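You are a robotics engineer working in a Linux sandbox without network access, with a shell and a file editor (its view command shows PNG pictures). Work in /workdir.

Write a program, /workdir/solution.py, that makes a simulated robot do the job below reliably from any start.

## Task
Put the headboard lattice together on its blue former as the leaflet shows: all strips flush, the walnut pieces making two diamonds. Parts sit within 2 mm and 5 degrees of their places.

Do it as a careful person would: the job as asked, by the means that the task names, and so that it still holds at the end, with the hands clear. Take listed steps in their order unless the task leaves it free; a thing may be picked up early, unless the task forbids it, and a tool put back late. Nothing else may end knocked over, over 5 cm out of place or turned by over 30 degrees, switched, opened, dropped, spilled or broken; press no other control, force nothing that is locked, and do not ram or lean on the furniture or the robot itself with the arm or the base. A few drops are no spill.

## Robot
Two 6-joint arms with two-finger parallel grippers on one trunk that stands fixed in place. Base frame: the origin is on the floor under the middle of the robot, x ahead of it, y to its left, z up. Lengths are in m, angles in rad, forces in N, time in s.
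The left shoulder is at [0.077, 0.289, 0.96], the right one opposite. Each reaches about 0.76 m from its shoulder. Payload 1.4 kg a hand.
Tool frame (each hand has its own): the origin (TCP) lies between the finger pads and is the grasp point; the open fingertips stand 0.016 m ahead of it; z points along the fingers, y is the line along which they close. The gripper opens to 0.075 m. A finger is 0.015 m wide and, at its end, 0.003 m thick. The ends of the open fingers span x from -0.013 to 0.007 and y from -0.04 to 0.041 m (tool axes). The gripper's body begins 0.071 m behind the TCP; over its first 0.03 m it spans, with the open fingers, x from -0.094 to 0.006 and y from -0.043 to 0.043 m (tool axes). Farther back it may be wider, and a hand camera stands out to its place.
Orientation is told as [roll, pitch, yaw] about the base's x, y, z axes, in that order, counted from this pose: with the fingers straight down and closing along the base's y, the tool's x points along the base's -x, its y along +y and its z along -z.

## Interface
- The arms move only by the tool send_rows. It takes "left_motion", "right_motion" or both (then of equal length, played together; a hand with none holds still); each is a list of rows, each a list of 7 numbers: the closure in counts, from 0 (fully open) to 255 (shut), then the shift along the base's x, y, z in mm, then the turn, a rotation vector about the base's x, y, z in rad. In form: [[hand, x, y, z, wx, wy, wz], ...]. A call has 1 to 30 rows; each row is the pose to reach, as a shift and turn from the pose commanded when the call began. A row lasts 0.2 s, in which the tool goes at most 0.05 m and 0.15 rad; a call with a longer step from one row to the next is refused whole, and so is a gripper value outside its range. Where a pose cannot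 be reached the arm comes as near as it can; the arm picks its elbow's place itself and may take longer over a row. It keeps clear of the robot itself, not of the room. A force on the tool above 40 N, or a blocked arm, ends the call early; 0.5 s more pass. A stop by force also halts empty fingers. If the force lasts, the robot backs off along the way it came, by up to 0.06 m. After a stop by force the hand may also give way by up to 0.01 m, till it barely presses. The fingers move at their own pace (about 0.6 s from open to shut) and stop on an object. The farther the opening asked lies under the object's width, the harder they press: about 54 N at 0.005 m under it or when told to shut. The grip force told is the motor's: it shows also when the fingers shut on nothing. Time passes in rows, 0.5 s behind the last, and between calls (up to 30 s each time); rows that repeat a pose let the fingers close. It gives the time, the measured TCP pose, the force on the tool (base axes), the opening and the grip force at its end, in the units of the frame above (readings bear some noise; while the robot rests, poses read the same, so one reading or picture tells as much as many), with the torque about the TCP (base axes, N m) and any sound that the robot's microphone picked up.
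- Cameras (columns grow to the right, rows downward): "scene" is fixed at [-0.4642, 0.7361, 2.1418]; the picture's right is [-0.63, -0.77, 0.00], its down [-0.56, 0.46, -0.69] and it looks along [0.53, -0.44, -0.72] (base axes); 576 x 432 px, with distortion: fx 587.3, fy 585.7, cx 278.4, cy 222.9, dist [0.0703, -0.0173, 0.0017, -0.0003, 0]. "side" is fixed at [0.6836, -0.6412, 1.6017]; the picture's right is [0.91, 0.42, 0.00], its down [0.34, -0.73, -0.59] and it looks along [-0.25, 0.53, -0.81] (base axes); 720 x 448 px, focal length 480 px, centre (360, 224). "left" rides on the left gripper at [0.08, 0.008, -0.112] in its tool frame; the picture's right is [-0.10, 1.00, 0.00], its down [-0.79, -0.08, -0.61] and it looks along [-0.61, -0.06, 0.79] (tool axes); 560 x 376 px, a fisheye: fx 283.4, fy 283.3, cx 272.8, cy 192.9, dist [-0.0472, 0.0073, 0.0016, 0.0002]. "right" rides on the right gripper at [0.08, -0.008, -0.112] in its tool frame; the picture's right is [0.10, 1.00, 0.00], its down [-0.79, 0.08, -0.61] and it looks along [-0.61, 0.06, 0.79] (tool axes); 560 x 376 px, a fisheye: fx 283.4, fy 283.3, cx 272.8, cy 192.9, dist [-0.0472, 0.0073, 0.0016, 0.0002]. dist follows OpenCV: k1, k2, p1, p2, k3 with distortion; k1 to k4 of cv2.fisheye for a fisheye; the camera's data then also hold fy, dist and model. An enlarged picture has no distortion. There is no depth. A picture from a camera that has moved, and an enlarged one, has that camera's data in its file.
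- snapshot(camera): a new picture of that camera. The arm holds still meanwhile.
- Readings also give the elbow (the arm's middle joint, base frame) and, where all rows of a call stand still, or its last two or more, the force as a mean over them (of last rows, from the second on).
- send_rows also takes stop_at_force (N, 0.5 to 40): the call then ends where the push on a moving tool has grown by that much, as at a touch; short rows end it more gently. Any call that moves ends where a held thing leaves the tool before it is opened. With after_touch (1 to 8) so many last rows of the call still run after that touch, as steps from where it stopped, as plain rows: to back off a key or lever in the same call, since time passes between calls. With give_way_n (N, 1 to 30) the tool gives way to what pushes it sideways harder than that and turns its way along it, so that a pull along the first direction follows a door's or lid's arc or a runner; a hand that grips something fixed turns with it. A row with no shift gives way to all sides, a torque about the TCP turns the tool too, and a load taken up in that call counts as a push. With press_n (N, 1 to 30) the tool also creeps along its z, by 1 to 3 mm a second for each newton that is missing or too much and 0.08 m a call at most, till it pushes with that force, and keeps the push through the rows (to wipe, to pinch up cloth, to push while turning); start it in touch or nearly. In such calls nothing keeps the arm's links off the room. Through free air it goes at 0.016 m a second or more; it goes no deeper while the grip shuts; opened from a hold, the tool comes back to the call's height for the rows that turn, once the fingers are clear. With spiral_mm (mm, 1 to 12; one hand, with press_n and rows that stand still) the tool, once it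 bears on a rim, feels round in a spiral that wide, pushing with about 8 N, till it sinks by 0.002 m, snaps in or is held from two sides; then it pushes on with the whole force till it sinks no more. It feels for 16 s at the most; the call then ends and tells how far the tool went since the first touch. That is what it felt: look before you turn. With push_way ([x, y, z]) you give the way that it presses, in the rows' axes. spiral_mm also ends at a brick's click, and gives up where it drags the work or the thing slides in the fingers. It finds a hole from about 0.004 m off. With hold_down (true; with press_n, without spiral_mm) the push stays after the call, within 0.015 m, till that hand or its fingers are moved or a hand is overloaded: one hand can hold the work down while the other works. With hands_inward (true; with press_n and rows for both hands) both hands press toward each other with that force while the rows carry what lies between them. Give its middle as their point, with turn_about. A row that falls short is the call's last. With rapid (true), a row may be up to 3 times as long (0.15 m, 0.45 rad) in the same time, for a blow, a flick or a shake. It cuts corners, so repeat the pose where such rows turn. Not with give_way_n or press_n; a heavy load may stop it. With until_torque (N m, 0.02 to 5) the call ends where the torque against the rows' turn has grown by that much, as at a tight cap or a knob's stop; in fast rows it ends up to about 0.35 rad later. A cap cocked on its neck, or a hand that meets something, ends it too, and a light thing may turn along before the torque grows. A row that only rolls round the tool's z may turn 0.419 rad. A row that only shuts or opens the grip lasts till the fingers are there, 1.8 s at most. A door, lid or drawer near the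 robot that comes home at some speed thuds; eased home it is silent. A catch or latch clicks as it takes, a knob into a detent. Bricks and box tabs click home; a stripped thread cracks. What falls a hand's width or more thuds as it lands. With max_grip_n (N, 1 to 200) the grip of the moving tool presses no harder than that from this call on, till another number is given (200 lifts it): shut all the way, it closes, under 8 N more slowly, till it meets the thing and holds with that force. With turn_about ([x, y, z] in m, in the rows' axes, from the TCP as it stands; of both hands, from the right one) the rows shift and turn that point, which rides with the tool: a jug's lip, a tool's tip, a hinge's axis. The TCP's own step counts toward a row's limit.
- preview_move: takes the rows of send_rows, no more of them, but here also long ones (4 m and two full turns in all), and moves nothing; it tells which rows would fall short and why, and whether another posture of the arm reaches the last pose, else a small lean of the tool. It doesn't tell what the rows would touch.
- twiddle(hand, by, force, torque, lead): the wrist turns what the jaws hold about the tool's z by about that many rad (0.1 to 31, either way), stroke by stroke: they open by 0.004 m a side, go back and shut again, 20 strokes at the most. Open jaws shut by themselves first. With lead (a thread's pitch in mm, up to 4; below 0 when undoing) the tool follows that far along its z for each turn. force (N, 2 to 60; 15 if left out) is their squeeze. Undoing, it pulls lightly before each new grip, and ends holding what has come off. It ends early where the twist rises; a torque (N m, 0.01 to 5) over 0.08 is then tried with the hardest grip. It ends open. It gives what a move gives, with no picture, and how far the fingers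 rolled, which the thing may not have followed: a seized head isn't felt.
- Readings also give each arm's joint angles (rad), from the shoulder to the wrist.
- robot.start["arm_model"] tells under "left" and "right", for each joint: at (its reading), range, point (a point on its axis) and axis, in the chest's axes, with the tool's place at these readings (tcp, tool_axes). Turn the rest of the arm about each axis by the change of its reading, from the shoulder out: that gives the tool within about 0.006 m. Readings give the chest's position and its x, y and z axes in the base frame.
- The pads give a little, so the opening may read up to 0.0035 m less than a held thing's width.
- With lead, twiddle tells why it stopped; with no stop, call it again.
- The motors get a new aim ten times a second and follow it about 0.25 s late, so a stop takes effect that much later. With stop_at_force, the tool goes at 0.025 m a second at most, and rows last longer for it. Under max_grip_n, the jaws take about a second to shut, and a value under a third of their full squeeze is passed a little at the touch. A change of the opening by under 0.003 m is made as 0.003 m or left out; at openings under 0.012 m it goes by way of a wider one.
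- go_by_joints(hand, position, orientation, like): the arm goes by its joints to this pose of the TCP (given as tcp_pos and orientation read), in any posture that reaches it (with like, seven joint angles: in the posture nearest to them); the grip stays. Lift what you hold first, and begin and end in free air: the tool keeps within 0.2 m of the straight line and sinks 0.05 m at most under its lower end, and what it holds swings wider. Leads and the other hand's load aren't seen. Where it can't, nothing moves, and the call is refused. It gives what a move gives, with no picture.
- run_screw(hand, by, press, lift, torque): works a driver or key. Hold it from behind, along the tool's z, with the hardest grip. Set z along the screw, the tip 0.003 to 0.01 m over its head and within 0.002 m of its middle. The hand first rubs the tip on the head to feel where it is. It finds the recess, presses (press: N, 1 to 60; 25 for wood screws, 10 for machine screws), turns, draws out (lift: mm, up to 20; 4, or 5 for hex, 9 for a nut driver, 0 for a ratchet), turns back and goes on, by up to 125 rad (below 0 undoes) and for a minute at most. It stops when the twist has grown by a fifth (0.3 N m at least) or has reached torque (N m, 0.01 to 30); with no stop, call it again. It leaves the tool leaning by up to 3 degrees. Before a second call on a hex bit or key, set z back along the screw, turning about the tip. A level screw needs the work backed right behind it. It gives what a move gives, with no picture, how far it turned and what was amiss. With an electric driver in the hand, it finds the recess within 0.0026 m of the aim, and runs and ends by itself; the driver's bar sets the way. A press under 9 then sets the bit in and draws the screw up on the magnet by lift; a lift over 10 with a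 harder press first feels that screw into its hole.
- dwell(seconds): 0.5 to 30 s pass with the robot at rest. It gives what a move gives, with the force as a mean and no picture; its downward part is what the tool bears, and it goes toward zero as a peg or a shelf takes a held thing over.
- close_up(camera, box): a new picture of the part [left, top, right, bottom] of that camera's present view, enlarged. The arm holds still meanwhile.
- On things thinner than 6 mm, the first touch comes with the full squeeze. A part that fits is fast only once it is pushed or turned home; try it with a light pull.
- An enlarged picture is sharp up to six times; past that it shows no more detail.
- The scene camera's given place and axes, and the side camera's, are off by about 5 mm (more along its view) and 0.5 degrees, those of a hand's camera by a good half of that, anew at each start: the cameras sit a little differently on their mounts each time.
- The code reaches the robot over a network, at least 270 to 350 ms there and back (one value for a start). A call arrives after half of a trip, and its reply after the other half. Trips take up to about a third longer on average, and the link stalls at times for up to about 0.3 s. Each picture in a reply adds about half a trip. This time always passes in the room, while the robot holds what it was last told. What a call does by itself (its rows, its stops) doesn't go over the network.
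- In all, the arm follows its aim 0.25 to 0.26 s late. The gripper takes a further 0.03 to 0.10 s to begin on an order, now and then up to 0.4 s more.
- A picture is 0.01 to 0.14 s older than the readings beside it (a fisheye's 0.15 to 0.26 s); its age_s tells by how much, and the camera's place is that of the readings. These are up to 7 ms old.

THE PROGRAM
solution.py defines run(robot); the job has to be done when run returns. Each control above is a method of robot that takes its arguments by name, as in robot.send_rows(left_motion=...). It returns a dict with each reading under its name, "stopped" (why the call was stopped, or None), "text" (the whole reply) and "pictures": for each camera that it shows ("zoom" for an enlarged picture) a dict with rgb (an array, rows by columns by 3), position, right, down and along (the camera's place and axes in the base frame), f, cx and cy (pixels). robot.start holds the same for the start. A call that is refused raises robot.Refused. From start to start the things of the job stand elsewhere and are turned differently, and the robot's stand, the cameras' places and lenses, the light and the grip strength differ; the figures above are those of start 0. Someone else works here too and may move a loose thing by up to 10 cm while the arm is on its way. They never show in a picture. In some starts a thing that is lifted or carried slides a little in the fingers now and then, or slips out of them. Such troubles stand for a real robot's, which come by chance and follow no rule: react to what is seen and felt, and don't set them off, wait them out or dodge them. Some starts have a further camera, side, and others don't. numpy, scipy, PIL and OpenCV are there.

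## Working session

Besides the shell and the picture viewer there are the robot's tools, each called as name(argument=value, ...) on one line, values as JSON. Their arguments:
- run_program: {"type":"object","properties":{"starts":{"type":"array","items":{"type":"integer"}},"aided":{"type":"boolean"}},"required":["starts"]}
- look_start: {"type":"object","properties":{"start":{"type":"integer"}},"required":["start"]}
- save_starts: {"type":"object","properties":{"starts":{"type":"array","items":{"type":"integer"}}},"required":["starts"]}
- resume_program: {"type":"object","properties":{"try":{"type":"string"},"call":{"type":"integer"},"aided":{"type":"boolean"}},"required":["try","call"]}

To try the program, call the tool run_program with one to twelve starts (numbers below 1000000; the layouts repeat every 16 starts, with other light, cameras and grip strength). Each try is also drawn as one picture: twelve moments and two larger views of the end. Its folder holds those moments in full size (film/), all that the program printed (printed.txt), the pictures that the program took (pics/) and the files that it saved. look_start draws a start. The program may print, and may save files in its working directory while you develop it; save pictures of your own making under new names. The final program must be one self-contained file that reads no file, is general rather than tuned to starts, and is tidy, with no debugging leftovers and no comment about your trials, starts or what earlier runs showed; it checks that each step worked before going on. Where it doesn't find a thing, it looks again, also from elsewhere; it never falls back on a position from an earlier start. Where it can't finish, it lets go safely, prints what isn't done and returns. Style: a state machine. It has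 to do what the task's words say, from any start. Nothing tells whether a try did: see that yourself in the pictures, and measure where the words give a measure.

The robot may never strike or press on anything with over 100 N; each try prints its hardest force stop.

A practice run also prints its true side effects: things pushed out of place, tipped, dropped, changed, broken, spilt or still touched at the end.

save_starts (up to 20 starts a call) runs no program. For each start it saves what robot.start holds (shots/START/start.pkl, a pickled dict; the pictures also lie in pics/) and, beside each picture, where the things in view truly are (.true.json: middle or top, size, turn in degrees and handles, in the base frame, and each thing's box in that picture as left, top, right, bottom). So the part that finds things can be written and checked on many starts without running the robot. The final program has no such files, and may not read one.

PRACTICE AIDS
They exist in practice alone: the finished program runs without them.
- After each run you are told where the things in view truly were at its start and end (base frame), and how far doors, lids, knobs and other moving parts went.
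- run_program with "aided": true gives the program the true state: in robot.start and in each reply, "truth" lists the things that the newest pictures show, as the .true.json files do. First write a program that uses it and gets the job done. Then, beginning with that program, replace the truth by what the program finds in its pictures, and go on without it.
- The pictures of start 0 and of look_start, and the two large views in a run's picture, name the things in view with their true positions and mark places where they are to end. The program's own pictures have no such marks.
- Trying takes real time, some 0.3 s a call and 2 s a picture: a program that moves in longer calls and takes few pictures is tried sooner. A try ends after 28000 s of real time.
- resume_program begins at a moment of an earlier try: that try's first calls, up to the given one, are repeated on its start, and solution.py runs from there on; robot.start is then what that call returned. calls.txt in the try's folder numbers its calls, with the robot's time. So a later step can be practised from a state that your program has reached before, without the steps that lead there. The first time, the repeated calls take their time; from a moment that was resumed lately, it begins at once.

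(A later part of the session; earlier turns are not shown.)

```bash
cd /workdir && cat src/d_arm.py src/e_cal.py
```

```text
# ---------------------------------------------------------------- arms

JOINTS = [0, 1, 3, 4, 5, 6]
TIP = shift((0.5 * MM, 0, 16 * MM))       # from the TCP to the point between the fingertips
WIDE = 75 * MM
CARRYING_HEIGHT = 65 * MM                 # of the fingertips over the former's plate
STRAIGHT_ELBOW, LEAST_BEND = 0.24, 0.2
STIFFNESS = np.array([80, 80, 80, 10, 10, 10])     # of the joints, N m / rad
# What is learnt about an arm: joint offsets, sag under load, base shift, camera tilt.
DOUBT = np.r_[np.full(6, 0.06), np.full(4, 0.1), np.full(3, 0.015), np.full(3, 0.007)]


def opening_for(width):
    """The opening that just clears what was held; in a long strip's notches there is little room."""
    return width + (6.5 if width > 0.05 else 10) * MM


def other_arm(arms, arm):
    return arms[1 - arms.index(arm)]


class Arm:
    """One arm. All poses are true poses of the point between the fingertips."""

    def __init__(self, robot, readings, side):
        self.robot, self.readings, self.side = robot, readings, side
        self.sign = 1 if side == "left" else -1
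        model, chest = readings["arm_model"][side], np.array(readings["chest position"])
        self.home, self.limits = np.array(model["at"])[JOINTS], np.array(model["range"])[JOINTS]
        self.pivots, self.axes = np.array(model["point"])[JOINTS] + chest, unit(np.array(model["axis"])[JOINTS])
        self.home_pose = frame(nearest_turn(np.array(model["tool_axes"]).T), model["tcp"] + chest) @ TIP
        self.base = self.pivots[0]
        self.wrist = self.pivots[5] + self.axes[5] * ((self.pivots[4] - self.pivots[5]) @ self.axes[5])
        self.take_readings()
        self.lens = Lens(readings["pictures"][side])
        self.picture_size = np.array(readings["pictures"][side]["rgb"].shape[1::-1])
        self.told_mount = inv(self.told) @ self.told_camera(readings["pictures"][side])
        self.errors, self.mount_shift, self.cast_of_light = np.zeros(len(DOUBT)), np.zeros(3), np.zeros(2)
        self.opening = WIDE

    # ---- kinematics

    def take_readings(self):
        turn = Rotation.from_euler("xyz", self.reading("orientation")).as_matrix()
        self.told = frame(turn, self.reading("tcp_pos")) @ hand_pose((0, 0, 0)) @ TIP
        self.joints = np.array(self.reading("joint angles"))[JOINTS]

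    def reading(self, name):
        return self.readings[f"{self.side}_{name}"]

    @staticmethod
    def told_camera(data):
        return frame(nearest_turn(np.array([data["right"], data["down"], data["along"]]).T), data["position"])

    def chain(self, joints):
        pose, pivots, axes = np.eye(4), [], []
        for pivot, axis, angle in zip(self.pivots, self.axes, joints - self.home):
            pivots.append(apply(pose, pivot))
            axes.append(pose[:3, :3] @ axis)
            pose = pose @ turn_about(axis * angle, pivot)
        return pose @ self.home_pose, np.array(pivots), np.array(axes)

    def slack(self, joints, errors, links=None):
        """How far the joints truly stand from their readings."""
        told, pivots, axes = links or self.chain(joints)
        load = (np.cross(apply(told, (-0.04, 0, -0.11)) - pivots, -Z) * axes).sum(1)
        return errors[:6] + np.r_[0, errors[6:10] * load[1:5], 0]

    def model(self, joints, errors):
        """The pose as read and the true pose at these joint readings, and the Jacobian."""
        told, pivots, axes = links = self.chain(joints)
        true = self.chain(joints + self.slack(joints, errors, links))[0]
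        return told, shift(errors[10:13]) @ true, np.c_[np.cross(axes, told[:3, 3] - pivots), axes].T

    def correction(self, joints, errors):
        told, true, _ = self.model(joints, errors)
        return true @ inv(told)

    def mount(self, errors):
        return frame(rot(errors[13:16]), self.mount_shift) @ self.told_mount

    @property
    def pose(self):
        return self.correction(self.joints, self.errors) @ self.told

    def true_angles(self, goal):
        """The joints' true angles at a pose, or None where the arm is too short."""
        (_, shoulder, _, elbow_end, _, _), (up, pitch, _, _, sway, spin) = self.pivots, self.axes
        finger = self.home_pose[:3, 2]
        wrist = apply(goal @ inv(self.home_pose), self.wrist) - self.errors[10:13] - self.base
        swing = angle_about(up, self.wrist - self.base, wrist)
        turn, wrist = rot(-swing * up) @ goal[:3, :3], rot(-swing * up) @ wrist
        tilt = angle_about(pitch, finger, turn[:, 2])
        turn = rot(-tilt * pitch) @ turn
        side = angle_about(sway, finger, turn[:, 2])
        roll = angle_about(spin, self.home_pose[:3, 1], rot(-side * sway) @ turn[:, 1])
        span = wrist + self.base - shoulder - rot(tilt * pitch) @ (self.wrist - elbow_end)
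        upper, lower = np.diff(self.pivots[1:4], axis=0)
        cosine = (span @ span - upper @ upper - lower @ lower) / (2 * np.sqrt((upper @ upper) * (lower @ lower)))
        if abs(cosine) > np.cos(LEAST_BEND):
            return None
        bend = np.arccos(cosine) - angle_about(pitch, upper, lower)
        lift = angle_about(pitch, upper + rot(bend * pitch) @ lower, span)
        angles = self.home + (swing, lift, bend, tilt - lift - bend, side, roll)
        middle = self.limits.mean(1)
        return (angles - middle + np.pi) % (2 * np.pi) - np.pi + middle

    def solve(self, goal):
        """The joint readings at a pose, or None."""
        angles = self.true_angles(goal)
        if angles is None:
            return None
        joints = angles - self.slack(angles - self.errors[:6], self.errors)
        return joints if (np.abs(joints - self.limits.mean(1)) < np.diff(self.limits).ravel() / 2 - 0.04).all() else None

    def strain(self, goal):
        """0 for an easy posture, about 1 close to the arm's limits, infinite beyond them."""
        angles = self.true_angles(goal)
        room = 0 if angles is None else np.abs(angles - self.errors[:6] - self.limits.mean(1)) - np.diff(self.limits).ravel() / 2
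        room = -np.max(room)
        if room < 0.07:
            return np.inf
        return max(0, 1 - (angles[2] - STRAIGHT_ELBOW - LEAST_BEND) / 0.7) ** 2 + max(0, 1.2 - room / 0.3) ** 2

    def pushing(self, pose, wrench):
        """The command under which the hand, if it is at this pose, pushes with this force and torque."""
        joints = self.solve(pose)
        joints = self.joints if joints is None else joints
        told, _, jacobian = self.model(joints, self.errors)
        return pose @ inv(told) @ self.chain(joints + jacobian.T @ wrench / STIFFNESS)[0]

    # ---- motion

    def follow(self, goals):
        """Plays one row for each pose, as steps from where the hand stands."""
        joints, origin, poses = self.joints, self.told @ inv(TIP), []
        for goal in goals + goals[-1:]:
            reached = self.solve(goal)
            joints = joints if reached is None else reached
            last = poses[-1] if poses else origin
            step = gap(last, inv(self.correction(joints, self.errors)) @ goal @ inv(TIP))
            count = int(max(np.linalg.norm(step[:3]) / 0.045, np.linalg.norm(step[3:]) / 0.14)) + 1
            poses += [moved(last, step * (i + 1) / count) for i in range(count)]
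        self.send_path([origin] + poses)

    def play(self, path):
        """Plays a path of commands whose first pose stands for the present command."""
        turn = inv(self.correction(self.joints, self.errors))
        self.send_path([turn @ pose @ inv(TIP) for pose in path])

    def send_path(self, poses):
        for first in range(0, len(poses) - 1, 30):
            self.send([gap(poses[first], pose) for pose in poses[first + 1:first + 31]])

    def send(self, steps):
        closure = float(np.clip(255 * (1 - self.opening / WIDE), 0, 255))
        rows = [[closure, *map(float, step[:3] / MM), *map(float, step[3:])] for step in steps]
        reply = self.robot.send_rows(**{f"{self.side}_motion": rows})
        self.readings.update(reply)
        self.take_readings()
        if reply["stopped"] or "out of reach" in reply["text"]:
            raise Trouble(f"the {self.side} arm was stopped: {reply['stopped'] or 'out of reach'}")

    def glide(self, goal, pace=15 * MM):
        """Goes straight to a pose, by about pace in a row."""
        self.follow(line(self.pose, goal, pace))

    def settle(self, goal, within=1.0 * MM, pace=6 * MM, tries=4):
        """Goes straight to a pose and makes up for what the soft joints leave."""
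        for _ in range(tries):
            if apart(self.pose, goal) < within:
                break
            self.glide(goal, pace)

    def raised(self, pose, floor):
        """The pose lifted to a height, and drawn in toward the arm's base if need be."""
        up, inward = Z * max(0, floor - pose[2, 3]), unit((self.base - pose[:3, 3]) * (1, 1, 0))
        poses = [shift(up + inward * back) @ pose for back in (0, 0.015, 0.03, 0.05)] if up.any() else [pose]
        return next((pose for pose in poses if self.solve(pose) is not None), poses[0])

    def travel(self, goal, floor):
        """Goes to a pose by way of the joints, crossing over no lower than floor."""
        start = self.pose
        first, last = self.raised(start, floor), self.raised(goal, floor)
        begin, end = self.solve(first), self.solve(last)
        if end is None:
            raise Trouble(f"a pose is out of the {self.side} arm's reach")
        begin, path = self.joints if begin is None else begin, []
        count = int(max(np.abs(end - begin).max() / 0.09, np.linalg.norm(gap(first, last)[:3]) / 0.03)) + 2
        for share in 0.5 - 0.5 * np.cos(np.linspace(0, np.pi, count + 1)[1:]):
            pose = self.model(begin + share * (end - begin), self.errors)[1]
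            pose[2, 3] = max(pose[2, 3], first[2, 3] + share * (last[2, 3] - first[2, 3]))
            path.append(pose)
        self.follow(line(start, first, 0.02) + path + line(last, goal, 0.02))

    def grip(self, opening):
        self.opening = opening
        self.send([np.zeros(6)] * 2)
        return self.reading("gripper_width")

    # ---- sight

    def look(self, points=None):
        """A picture; given points that fill little of the view, an enlarged one of them."""
        box = None
        if points is not None:
            pixels = self.lens.project(apply(inv(self.pose @ self.mount(self.errors)), points))
            low, high = np.clip([pixels.min(0) - 14, pixels.max(0) + 14], 0, self.picture_size)
            if 10 < (high - low).min() and (high - low).max() < 240:
                half = max((high - low).max(), 90) / 2
                middle = np.clip((low + high) / 2, half, self.picture_size - half)
                box = [int(edge) for edge in np.r_[middle - half, middle + half]]
        if box:
            data = self.robot.close_up(camera=self.side, box=box)["pictures"]["zoom"]
        else:
            data = self.robot.snapshot(camera=self.side)["pictures"][self.side]
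        self.told = self.told_camera(data) @ inv(self.told_mount)
        pose = self.pose
        hand = hand_shape(self.reading("gripper_width")), pose
        return Picture(data["rgb"], Lens(data), pose @ self.mount(self.errors), hand, self.cast_of_light)

    def sighting_pose(self, target, distance, yaw, lean, roll=0.0):
        """The hand's pose from which the camera sees a point this far beyond the fingertips."""
        pose = hand_pose(target, yaw, lean, roll)
        return pose @ shift(unit(self.told_mount[:3, 3]) * distance)

    def bearing(self, point):
        return np.arctan2(point[1] - self.base[1], point[0] - self.base[0])


# ---------------------------------------------------------------- calibration

APEX = (5.5 * MM, 1.0 * MM, -1.5 * MM)    # what shows as a finger's tip, from its inner end


def fingertip_points(opening):
    return np.array([(APEX[0], side * (opening / 2 + APEX[1]), APEX[2]) for side in (1, -1)])


class Calibration:
    """Learns each arm's errors and the former's pose from sightings of the former."""

    def __init__(self, arms, former):
        self.arms, self.former, self.height = arms, former, former[2, 3]
        self.sightings, self.tips = [], {arm: [] for arm in arms}

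    def add(self, arm, picture, fit):
        wrist = apply(inv(picture.pose) @ arm.pose, (0, 0, -0.12))
        lever = np.eye(6)
        lever[:3, 3:] = np.cross(fit.seen[:3, 3] - wrist, np.eye(3))
        play = lever * np.repeat((0.6 * MM, 0.15 * DEG), 3)
        spread = 4 * np.linalg.inv(fit.information + np.eye(6)) + play @ play.T
        self.sightings.append((arm, arm.joints, arm.told, fit.seen, np.linalg.inv(np.linalg.cholesky(spread))))
        self.learn_light(arm, picture, fit.seen)
        self.learn_mount(arm, picture)
        self.solve()

    @staticmethod
    def learn_light(arm, picture, seen):
        points = apply(seen, grid_around(np.zeros(3), 0.08, 0.01))
        tones, colours = (picture.read(image, arm.lens.project(points)) for image in (picture.tone, picture.colour))
        plate = tones[picture.in_view(points) & (tones[..., 1] - tones[..., 0] > 0.3) & (colours.max(-1) < 250)]
        if len(plate) > 30:
            arm.cast_of_light = arm.cast_of_light + 0.7 * (np.median(plate[:, :2], 0) - CHROMA[BLUE])

    def learn_mount(self, arm, picture):
        """Shifts the camera on its mount until the fingertips show where they are."""
        points = fingertip_points(arm.reading("gripper_width"))
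        for point, near in zip(points, arm.lens.project(apply(inv(arm.mount(arm.errors)), points))):
            pixel = spot_fingertip(picture, near)
            if pixel is not None:
                self.tips[arm].append((point, pixel))
        if self.tips[arm]:
            points, pixels = (np.array(column) for column in zip(*self.tips[arm]))

            def misses(offset):
                mount = frame(rot(arm.errors[13:16]), offset * MM) @ arm.told_mount
                return np.r_[(arm.lens.project(apply(inv(mount), points)) - pixels).ravel(), offset / 20]

            arm.mount_shift = least_squares(misses, arm.mount_shift / MM, loss="soft_l1").x * MM

    def solve(self):
        def unpack(state):
            errors = dict(zip(self.arms, state[:-4].reshape(len(self.arms), -1) * DOUBT))
            return errors, level(state[-4:-1], state[-1])

        def misses(state):
            errors, former = unpack(state)
            terms = [state[:-4], [(state[-2] - self.height) / 0.01]]
            for arm, joints, told, seen, weight in self.sightings:
                camera = arm.correction(joints, errors[arm]) @ told @ arm.mount(errors[arm])
                terms.append(weight @ gap(inv(camera) @ former, seen))
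            return np.concatenate(terms)

        state = np.r_[np.ravel([arm.errors / DOUBT for arm in self.arms]), self.former[:3, 3], yaw_of(self.former)]
        errors, self.former = unpack(least_squares(misses, state, method="lm", max_nfev=250).x)
        for arm in self.arms:
            arm.errors = errors[arm]
```

```bash
cd /workdir && cat src/f_scene.py src/g_seat.py
```

```text
# ---------------------------------------------------------------- what is where

class Place:
    """Where a part belongs, in the former's frame, and the leaflet's step that puts it there."""

    def __init__(self, step, kind, x, y, yaw):
        self.step, self.kind = step, kind
        self.pose = level(np.array((x, y, HEIGHT / 2)) * MM, yaw * DEG)
        self.name = f"the {kind.name} at x {x}, y {y} mm of the former"


PLACES = ([Place(2, LONG, x, 0, 90) for x in (70, 0, -70)]
          + [Place(3, SHORT, 0, y, 0) for y in (0, 70, -70, 140, -140)]
          + [Place(step, DIAGONAL, 35 * row, y, 45 * row * slant) for step, row in ((4, -1), (5, 1))
             for y, slant in ((-105, 1), (-35, -1), (35, 1), (105, -1))])
PLATE = 24 * MM


class Part:
    """A loose part."""

    def __init__(self, kind, pose):
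        self.kind, self.pose = kind, pose


class Load:
    """A part in an arm's fingers; hold is the hand's pose in the part's frame."""

    def __init__(self, arm, kind, hold, width):
        self.arm, self.kind, self.hold, self.width = arm, kind, hold, width

    @property
    def pose(self):
        return self.arm.pose @ inv(self.hold)

    @property
    def body(self):
        return self.kind.shape, self.pose

    @property
    def held(self):
        return -4.5 * MM < self.arm.reading("gripper_width") - self.width < 2 * MM

    def check(self):
        if not self.held:
            raise Trouble(f"the {self.kind.name} is not in the fingers")


class Scene:
    """The former, the places that are filled on it, and the loose parts that have been seen."""

    def __init__(self, former):
        self.former = self.home = former
        self.filled, self.loose = [], []

    def empty(self):
        return [place for place in PLACES if place not in self.filled]

    def assembly(self, without=None):
        """The former and what is in place on it, in the former's frame."""
        return [(FORMER, np.eye(4))] + [(place.kind.shape, place.pose) for place in self.filled if place is not without]

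    def bodies(self, former=None, without=None):
        former = self.former if former is None else former
        return [(shape, former @ at) for shape, at in self.assembly(without)]

    def on_former(self, pose):
        x, y, z = np.abs(apply(inv(self.former), pose[:3, 3]))
        return x < 0.095 and y < 0.18 and pose[2, 3] > self.former[2, 3]

    def note(self, kind, pose):
        """Enters a loose part, instead of any that was thought to lie there; a long strip's end is no short strip."""
        def covers(part, other):
            return (np.abs(apply(inv(part.pose), other.pose[:3, 3])) < (part.kind.length / 3, 0.012, 0.012)).all()

        new = Part(kind, pose)
        if not any(kind is SHORT and part.kind is LONG and covers(part, new) for part in self.loose):
            self.loose = [part for part in self.loose if not covers(new, part)] + [new]

    def see_former(self, picture, others=()):
        """The former's pose as it shows in a picture."""
        for radius, doubt in ((10, 0.005), (30, 0.02), (45, 0.03)):
            guess = self.former if radius < 45 else spot_former(picture, self.former[2, 3])
            if guess is not None:
                guess = min((guess @ turn for turn in END_FOR_END), key=lambda pose: apart(pose, self.former))
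                fit = Fit(picture, self.assembly(), guess, (doubt, doubt, 0.004, 0.015, 0.015, 4 * doubt), others, radius)
                if fit.quality > 0.5 and fit.count > 60:
                    self.former = level((*fit.pose[:2, 3], self.former[2, 3]), yaw_of(fit.pose))
                    return fit.pose
        raise Trouble("the former is not where it was")

    def see_part(self, arm, kind, pose, others=(), radius=12):
        """A loose part's pose from a close look, or None."""
        picture = arm.look(apply(pose, kind.shape.corners))
        known = [*self.bodies(), *others]
        fit = fit_loose(picture, kind, pose, known, radius)
        return fit.pose if fit.quality > 0.5 and (end_marks(picture, kind, fit.pose, known) > 0.35).any() else None

    def see_hold(self, picture, load, former=None):
        """Finds out how a part sits in the fingers now."""
        group, hand = [(load.kind.shape, inv(load.hold))], load.arm.pose
        fits = [Fit(picture, group, hand, (slip, 1 * MM, slip, 0.02, 25 * slip, 0.02), self.bodies(former), radius)
                for radius, slip in ((6, 2 * MM), (20, 8 * MM))]
        fit = fits[int(fits[1].quality > fits[0].quality + 0.03)]
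        if fit.quality < 0.4:
            raise Trouble(f"the {load.kind.name} does not show in the fingers as it should")
        load.hold = load.hold @ inv(fit.pose) @ hand

    def see_place(self, picture, former, place):
        """How high (mm) the two ends of a part stand over its place, or None if it is not there."""
        doubt = (0.5 * MM, 0.5 * MM, 8 * MM, 0.01, 8 * MM / place.kind.length, 0.5 * MM / place.kind.length)
        at, others = former @ place.pose, self.bodies(former, place)
        fits = [Fit(picture, [(place.kind.shape, np.eye(4))], at, doubt, others, radius) for radius in (4, 14)]
        fit = fits[int(fits[1].quality > fits[0].quality + 0.1)]
        ends = np.outer((1, -1), X * place.kind.length / 2)
        offsets = (apply(inv(at) @ fit.pose, ends) - ends) / MM
        return offsets[:, 2] if fit.quality > 0.5 and np.abs(offsets[:, :2]).max() < 2 else None


# ---------------------------------------------------------------- seating by touch

class Seating:
    """Guides a held part into its place, along the walls that it meets.

    A stance tells, in the place's frame (mm, degrees, N), where the part's underside is meant to be and how
    hard it is to push: x along it, ya, za and yb, zb at its two bearing points a and b, and its roll.
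    signs mirrors the frame, which chooses the end that goes in first and the side that it comes from.
    """

    NAMES = ("x", "ya", "za", "yb", "zb", "roll", "fx", "fya", "fza", "fyb", "fzb")

    def __init__(self, scene, load, at, signs=(1, 1)):
        self.scene, self.load, self.arm, self.at = scene, load, load.arm, at
        self.place, self.mirror = scene.former @ at, np.diag([*signs, 1.0, 1.0])
        self.points = np.array([(side * load.kind.bearing, 0, -HEIGHT / 2 * MM) for side in (1, -1)])
        self.stance = np.zeros(len(self.NAMES))

    def hand_at(self, stance):
        x, ya, za, yb, zb = np.array(stance[:5]) * MM
        slope, foot = np.array([0, zb - za, ya - yb]) / (2 * self.load.kind.bearing), self.points.mean(0)
        pose = shift((x, (ya + yb) / 2, (za + zb) / 2)) @ turn_about(slope, foot) @ turn_about(X * stance[5] * DEG, foot)
        return self.place @ self.mirror @ pose @ self.mirror @ self.load.hold

    def stance_at(self, hand):
        pose = self.mirror @ inv(self.place) @ hand @ inv(self.load.hold) @ self.mirror
        a, b = (apply(pose, self.points) - self.points) / MM
        return np.r_[(a[0] + b[0]) / 2, a[1:], b[1:], np.arctan2(pose[2, 1], pose[2, 2]) / DEG]

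    @property
    def now(self):
        """Where the part has got to."""
        return types.SimpleNamespace(**dict(zip(self.NAMES, self.stance_at(self.arm.pose))))

    def command(self, stance):
        hand = self.hand_at(stance)
        forces = np.array([stance[6:9], (0, *stance[9:])]) @ (self.place @ self.mirror)[:3, :3].T
        levers = apply(hand @ inv(self.load.hold) @ self.mirror, self.points) - hand[:3, 3]
        return self.arm.pushing(hand, np.r_[forces.sum(0), np.cross(levers, forces).sum(0)])

    def play(self, *moves):
        """Plays moves of (rows, changes of the stance) in one go."""
        path = [self.command(self.stance)]
        for rows, changes in moves:
            begin, end = self.stance, self.stance.copy()
            end[[self.NAMES.index(name) for name in changes]] = list(changes.values())
            path += [self.command(stance) for stance in np.linspace(begin, end, rows + 1)[1:]]
            self.stance = end
        self.arm.play(path + path[-1:] * 2)
        self.load.check()

    def look(self):
        """Sees anew where the place is and how the part sits in the fingers."""
        aim, picture = self.hand_at(self.stance), self.arm.look()
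        former = self.scene.see_former(picture, [self.load.body])
        self.scene.see_hold(picture, self.load, former)
        self.place = former @ self.at
        self.stance[:6] = self.stance_at(aim)

    def hover(self, *stance):
        """Comes down to a stance in free air."""
        self.arm.travel(shift(Z * 10 * MM) @ self.hand_at(stance), self.scene.former[2, 3] + CARRYING_HEIGHT)
        self.load.check()
        self.look()
        self.arm.glide(self.hand_at(stance), 2 * MM)
        self.arm.settle(self.hand_at(stance), 2 * MM, 2 * MM, 2)
        self.stance = np.r_[self.stance_at(self.arm.pose), np.zeros(5)]

    def until(self, done, *searches):
        """Plays one list of moves after the other until the part has got where it should."""
        for moves in searches:
            self.play(*moves)
            if done(self.now):
                return
        raise Trouble(f"the {self.load.kind.name} does not go in")

    def let_go(self):
        self.arm.grip(opening_for(self.load.width))
        self.arm.settle(shift(Z * 1 * MM) @ self.hand_at(np.zeros(6)), 2.5 * MM, 3 * MM, 1)
        self.arm.glide(shift(Z * 0.045) @ self.arm.pose, 8 * MM)

    def long_strip(self):
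        """One end is swept into its slot and pushed to the slot's root, then the other is swept in."""
        self.hover(-5, -5, 16, -5, 28, -6)
        self.until(lambda now: now.za < 5.5,
                   [(6, dict(x=-5, ya=-5, za=8, yb=-5, zb=20, roll=-6, fza=-1)), (14, dict(ya=2, za=5, fya=1.2))],
                   [(12, dict(ya=4, fya=2.5))],
                   [(4, dict(ya=0, fya=0, roll=0)), (20, dict(ya=-4, fya=-2.5))])
        self.play((10, dict(x=0.5, ya=0, za=2, zb=16, roll=-4, fya=0, fza=-0.5, fx=2.5)))
        self.until(lambda now: now.zb < 5.5,
                   [(8, dict(zb=9, fzb=-1.0)), (16, dict(yb=2, zb=6, fyb=1.8))],
                   [(12, dict(yb=4, fyb=3, fx=3.5))],
                   [(4, dict(yb=0, fyb=0, roll=0)), (22, dict(yb=-4, fyb=-3))])
        self.play((8, dict(yb=0, za=0, zb=0, roll=0, fyb=0, fza=-1.5, fzb=-1.5)), (5, dict(x=0, fx=0, fza=-0.5, fzb=-0.5)))

    def short_strip(self):
        """It is swept sideways into the long strips' notches, then slid along until its own notches drop."""
        self.hover(-5, -4, 26, -4, 26, -5)
        self.until(lambda now: max(now.za, now.zb) < 15,
                   [(6, dict(x=-5, ya=-4, yb=-4, za=19, zb=19, roll=-5, fza=-0.7, fzb=-0.7)),
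                    (16, dict(ya=2, yb=2, za=15, zb=15, fya=1, fyb=1)), (5, dict(roll=-1, za=12, zb=12))],
                   [(6, dict(ya=3, yb=0, fya=2, fyb=0)), (10, dict(ya=0, yb=3, fya=0, fyb=2))],
                   [(4, dict(ya=0, yb=0, fya=0, fyb=0, roll=0)), (18, dict(ya=-3, yb=-3, fya=-1.5, fyb=-1.5))])
        wiggle = [(8, dict(x=-1, fx=-2.5)), (8, dict(x=1, fx=2.5))]
        self.until(lambda now: max(now.za, now.zb) < 6,
                   [(6, dict(ya=0, yb=0, za=10, zb=8, roll=0, fya=0, fyb=0)), (16, dict(x=1, za=7, zb=5, fx=2.5))],
                   wiggle, wiggle)
        self.play((6, dict(x=0, za=0, zb=0, fx=0, fza=-1.5, fzb=-1.5)), (4, dict(fza=-0.5, fzb=-0.5)))

    def diagonal(self):
        """One point is dipped into the cell and pushed into its corner, then the other is swung over its own."""
        self.hover(-5, 0, 25, -2, 31, 0)
        self.play((8, dict(x=-5, ya=0, yb=-2, za=13, zb=19, roll=-3, fzb=-0.5)), (12, dict(x=1, fx=3)))
        self.until(lambda now: now.zb < 16,
                   [(4, dict(za=12, zb=16, fzb=-1.5)), (16, dict(yb=2))],
                   [(18, dict(yb=-3, roll=3, fx=4))],
                   [(20, dict(yb=4, roll=-3, fx=5))])
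        self.play((4, dict(yb=0, za=10, zb=11, roll=0)), (8, dict(x=0, za=0, zb=0, fx=0, fza=-1.5, fzb=-1.5)),
                  (4, dict(fza=-0.5, fzb=-0.5)))

    def lay_down(self):
        self.hover(0, 0, 8, 0, 8, 0)
        self.play((8, dict(x=0, ya=0, yb=0, za=0, zb=0, roll=0, fza=-0.3, fzb=-0.3)))


def drag(arm, goal, lever):
    """Slides what the hand holds over the board, with as much force as that takes; lever leads to its middle."""
    start, step = arm.pose, gap(arm.pose, goal)
    length, way = np.linalg.norm(step[:3]), unit(step[:3])
    wrench = np.r_[way, np.cross(lever * (1, 1, 0), way)]
    stance = np.zeros(2)

    def go(distance, force):
        rows = int(abs(distance - stance[0]) / (4 * MM) + abs(force - stance[1]) / 0.6) + 2
        path = [arm.pushing(moved(start, step * d / length), wrench * f) for d, f in np.linspace(stance, (distance, force), rows)]
        arm.play(path + path[-1:] * 2)
        stance[:] = distance, force
        return gap(start, arm.pose)[:3] @ way

    done, force = 0.0, 4.0
    while done < length - 6 * MM and force < 20:
        before, done = done, go(min(done + 8 * MM, length), force)
        force += 1 if done - before < 4 * MM else -1 if done - before > 15 * MM else 0
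    go(done - 3 * MM, 0)
```

```bash
cd /workdir && cat src/h_plan.py
```

```text
# ---------------------------------------------------------------- planning

# Where a part can rest on the work so far, to be taken anew or by the other hand (in the former's frame).
RESTS = {LONG: [level(np.array((x, 0, 19)) * MM, np.pi / 2) for x in (-35, 35)],
         SHORT: [level(np.array((-20, y, 30)) * MM) for y in (-105, -35, 35, 105)],
         DIAGONAL: [level(np.array((x + 20 * sx, y + 20 * sy, 30)) * MM, -sx * sy * 45 * DEG)
                    for x, sx in ((-70, 1), (0, -1)) for y in (-70, 0, 70) for sy in (1, -1)]}
LEANS = np.arange(-20, 41, 5) * DEG
PLATFORM_EDGE = np.array([0.162, 0.858])  # x and z of the front edge of the robot's own platform
HANDY_X = 0.47                            # where the arms reach all over the former
HOPELESS, DETOUR = np.inf, 2.0            # costs


def face_toward(direction):
    """Which long side of a part (0 is its top) looks along a direction of its own frame."""
    return round(np.arctan2(-direction[1], direction[2]) / (np.pi / 2)) % 4


def cheapest(options):
    """The (cost, ...) tuple with the least cost."""
    return min(options, key=lambda option: option[0], default=(HOPELESS, None, None))


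class Grasp:
    """The hand's pose in a part's frame, before the fingers shut (approach) and after (hold).

    A skewed hand reaches farther; as its fingers shut, they tip a standing part or swing a lying one into line.
    """

    def __init__(self, kind, face, along, heading, lean, depth, skew=0.0):
        lying, across = face % 2, abs(np.sin(heading)) > 0.5
        top, self.width = (kind.width, HEIGHT * MM) if lying else (HEIGHT * MM, (PITCH - NOTCH) * MM if across else kind.width)
        self.opening = opening_for(self.width)
        if lying:
            self.opening = self.opening / np.cos(skew) + 20 * MM * abs(np.tan(skew))
        elif not across:
            self.opening += 6 * MM + 20 * MM * abs(skew)
        point = np.array([along, 0, top / 2 - depth + 5.5 * MM * abs(np.sin(lean))])
        roll, turn = turn_about(X * face * np.pi / 2), turn_about((Z if lying else X) * skew, point)
        self.hold, self.approach = roll @ hand_pose(point, heading, lean), roll @ turn @ hand_pose(point, heading, lean)
        self.back = (roll @ turn)[:3, 2]
        self.cost = 0.3 * (lean / (35 * DEG) - 0.2) ** 2 + 0.3 * abs(along) / kind.length + 3 * abs(skew)

    def before(self, pose, distance):
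        """The hand's pose on its way to a part at this pose."""
        return pose @ shift(self.back * distance) @ self.approach


@functools.cache
def grasps(kind, face, shallow=False, skewed=False):
    """Ways to take a part by one of its four long sides; an upright long strip is taken by two notches."""
    if kind is LONG and face == 0:
        return [Grasp(kind, 0, along * MM, heading * DEG, lean, 9 * MM)
                for along in (-35, 35) for heading in (-90, 90) for lean in LEANS]
    depth, skews = (7, (30, 50)) if face % 2 else (9.5 if shallow or kind is SHORT else 13, (20, 35))
    tilts = itertools.product(LEANS[4::2], np.outer((1, -1), skews).ravel()) if skewed else itertools.product(LEANS, (0,))
    return [Grasp(kind, face, along * MM, heading, lean, depth * MM, skew * DEG) for lean, skew in tilts
            for along in ((0, -9, 9, -26, 26) if kind is DIAGONAL else (-35, 35)) for heading in (0, np.pi)]


def edge_points(bodies):
    return np.vstack([np.zeros((0, 3))] + [apply(pose, shape.points[::2]) for shape, pose in bodies])


def clearance(arm, pose, opening, points):
    """How near the hand and its camera come to any of some points."""
    local = apply(inv(pose), points[np.linalg.norm(points - pose[:3, 3], axis=1) < 0.2])
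    faces = np.array(hand_shape(round(opening, 3)).faces)
    hand = (np.tensordot(local, faces[..., :3], (1, 2)) + faces[..., 3]).max(2)
    camera = np.linalg.norm(local - arm.told_mount[:3, 3], axis=1) - 25 * MM
    return min(hand.min(initial=1), camera.min(initial=1))


def posture_cost(arm, pose):
    """The strain of a posture; it is hopeless where the camera would meet the robot's platform."""
    cost = arm.strain(pose)
    if cost > 2 or arm.solve(pose) is None:
        return HOPELESS
    camera = apply(inv(arm.correction(arm.solve(pose), arm.errors)) @ pose, arm.told_mount[:3, 3])
    return cost if np.linalg.norm(np.maximum(camera[::2] - PLATFORM_EDGE, 0)) > 0.036 < camera[0] - 0.13 else HOPELESS


def pose_cost(arm, pose, opening, points):
    """How awkward it is for an arm to come down to a pose among obstacles."""
    cost = posture_cost(arm, pose) + arm.strain(shift(Z * 0.03) @ pose)
    if cost > 2 or (pose[:3, :3] @ arm.told_mount[:3, 3])[2] < 0.04:
        return HOPELESS
    room = clearance(arm, pose, opening, points)
    return cost + 2 * max(0, 1 - room / (6 * MM)) ** 2 if room > -1 * MM else HOPELESS


class Planner:
    """Weighs the ways in which the arms can bring a part to a place."""

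    def __init__(self, arms, scene, shunned):
        self.arms, self.scene, self.shunned = arms, scene, shunned
        self.lattice, self.assembly = edge_points(scene.bodies()[1:]), edge_points(scene.bodies())
        self.takings, self.rests, self.meetings = {}, {}, {}

    def setting(self, load, at):
        """The cost of setting a held part down at a pose on the former, and that pose turned to suit the hand."""
        return cheapest((2 * pose_cost(load.arm, self.scene.former @ at @ turn @ load.hold, opening_for(load.width),
                                       self.lattice), at @ turn) for turn in END_FOR_END)

    def taking(self, kind, pose, skewed=False):
        """The (cost, arm, grasp) of each way to take the part that lies at a pose, the best first."""
        key = pose.tobytes(), skewed
        if key not in self.takings:
            others = [(part.kind.shape, part.pose) for part in self.scene.loose if part.pose is not pose]
            points = np.vstack([self.assembly, edge_points(others)])
            sunk = apply(pose, kind.shape.corners)[:, 2].min() < self.scene.former[2, 3] - PLATE - 4 * MM
            ways = []
            for arm, grasp in itertools.product(self.arms, grasps(kind, face_toward(pose[2]), bool(sunk), skewed)):
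                hand = pose @ grasp.approach
                cost = grasp.cost + pose_cost(arm, hand, grasp.opening, points)
                if cost < HOPELESS:
                    ways.append((cost + sum(apart(hand, other) < 0.02 for other in self.shunned), arm, grasp))
            self.takings[key] = sorted(ways, key=lambda way: way[0])
        return self.takings[key]

    def fetching(self, kind, pose, onward, skewed=False, bound=HOPELESS):
        """The best (cost, arm, grasp) for taking a part, if onward(load, bound) tells the cost of going on."""
        best = HOPELESS, None, None
        for cost, arm, grasp in self.taking(kind, pose, skewed):
            limit = min(best[0] - 0.1, bound) - cost
            if limit > 0:
                best = cheapest([best, (cost + onward(Load(arm, kind, grasp.hold, grasp.width), limit), arm, grasp)])
        return best

    def resting(self, load, place):
        """The best (cost, pose on the former) for putting a held part down on its way to a place."""
        if place not in self.rests:
            self.rests[place] = [(self.fetching(place.kind, self.scene.former @ at,
                                                lambda again, _: self.setting(again, place.pose)[0])[0], at)
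                                 for at in RESTS[place.kind]]
        best = HOPELESS, None
        for onward, at in sorted(self.rests[place], key=lambda rest: rest[0]):
            if onward < best[0] - 0.1:
                cost, at = self.setting(load, at)
                best = cheapest([best, (onward + cost / 2, at)])
        return best

    def meeting(self, load):
        """The best (cost, part's pose in the air, grasp) for the other hand to take a part a quarter turn round."""
        key = load.arm, load.hold.tobytes()
        if key not in self.meetings:
            taker, solids = other_arm(self.arms, load.arm), hand_shape(load.width + 0.012).corners.reshape(-1, 8, 1, 3)
            giver = apply(load.hold, np.linspace(solids, solids.swapaxes(1, 2), 8).reshape(-1, 3))
            faces = (1, 3) if face_toward(-load.hold[:, 2]) == 2 else (0, 2) if load.kind is DIAGONAL else (0,)
            best = HOPELESS, None, None
            for grasp in sorted((grasp for face in faces for grasp in grasps(load.kind, face)), key=lambda g: g.cost):
                room = clearance(taker, grasp.hold, grasp.opening, giver)
                cost = grasp.cost + max(0, 1 - room / (15 * MM))
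                if room > 4 * MM and cost < best[0] - 0.2:
                    best = cheapest([best, *((cost + strain, pose, grasp) for strain, pose in self.trysts(load, taker, grasp))])
            self.meetings[key] = best
        return self.meetings[key]

    def trysts(self, load, taker, grasp):
        """The (strain, part's pose) for places in the air where both hands come from above."""
        up = unit(-load.hold[:3, 2] - grasp.hold[:3, 2])
        side = unit(np.cross(up, X))
        tilt = frame(np.array([np.cross(side, up), side, up]))
        height = self.scene.former[2, 3] + 0.08 + load.kind.length / 3
        for x, y, yaw in itertools.product((0.33, 0.4), (-0.06, 0, 0.06), range(0, 360, 20)):
            pose = level((x, y, height), yaw * DEG) @ tilt
            if load.arm.sign * (pose @ load.hold)[1, 2] < -0.2:
                strain = posture_cost(load.arm, pose @ load.hold)
                if strain < 1:
                    yield strain + sum(posture_cost(taker, grasp.before(pose, back)) for back in (0, 0.04)), pose

    def routing(self, load, place, bound=HOPELESS):
        """The best (cost, state, where) for a held part's next step toward a place."""
        if face_toward(-load.hold[:, 2]) != 0:
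            cost, *where = self.meeting(load) if bound > 2 * DETOUR else (HOPELESS,)
            return 2 * DETOUR + cost, State.HAND_OVER, where
        cost, at = self.setting(load, place.pose)
        if min(cost, bound) <= DETOUR:
            return cost, State.SEAT, at
        detour, rest = self.resting(load, place)
        return cheapest([(cost, State.SEAT, at), (DETOUR + detour, State.REST, rest)])

    def choice(self, parts, places):
        """The best (cost, part, place, arm, grasp); the easy ways are tried before the others."""
        best, farthest = (HOPELESS, None, None, None, None), max(part.pose[0, 3] for part in parts)
        for bound, skewed in ((1, False), (2 * DETOUR, False), (2 * DETOUR, True), (HOPELESS, False), (HOPELESS, True)):
            for (rank, place), part in itertools.product(enumerate(places), parts):
                handicap = 0.2 * rank + 20 * (farthest - part.pose[0, 3]) * (part.kind is LONG)
                limit = min(bound, best[0] - 0.1) - handicap
                if limit > 0:
                    cost, *way = self.fetching(part.kind, part.pose, lambda load, rest: self.routing(load, place, rest)[0],
                                               skewed, limit)
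                    best = cheapest([best, (cost + handicap, part, place, *way)])
            if best[0] < bound:
                break
        return best

    def room_for(self, goal, margin):
        """Whether the former can be slid straight to a pose without pushing a loose part or crowding it."""
        for part in self.scene.loose:
            points = edge_points([(part.kind.shape, part.pose)])
            gaps = [np.max(np.abs(apply(inv(pose), points)[:, :2]) - (0.095, 0.18), 1).min()
                    for pose in [self.scene.former, *line(self.scene.former, goal, 0.01)]]
            needed = margin + 10 * MM * (part.kind is LONG)
            if gaps[0] > -5 * MM and (min(gaps) < min(gaps[0] - MM, 5 * MM) or gaps[-1] < min(gaps[0] - MM, needed)):
                return False
        return True

    def nearer(self, margin):
        """A pose of the former that is well nearer to the robot and free, or None."""
        former = self.scene.former
        goals = (shift((-x, y * MM, 0)) @ former for x in np.arange(former[0, 3] - HANDY_X, 0.047, -0.01)
                 for y in sorted(range(-36, 37, 4), key=abs))
        return next((goal for goal in goals if self.room_for(goal, margin)), None)

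    def handle(self, goal):
        """The best (cost, place, arm, grasp) for holding a part that is in place while the former slides."""
        options = []
        for place in self.scene.filled:
            if place.kind is not DIAGONAL:
                points = edge_points([(shape, self.scene.former @ at) for shape, at in self.scene.assembly(place)[1:]])
                for arm, grasp in itertools.product(self.arms, grasps(place.kind, 0)):
                    hand = place.pose @ grasp.hold
                    cost = grasp.cost + 10 * abs(hand[1, 3]) + posture_cost(arm, goal @ hand)
                    if cost < 2:
                        cost += pose_cost(arm, self.scene.former @ hand, opening_for(grasp.width), points)
                        options.append((cost, place, arm, grasp))
        return cheapest(options)
```

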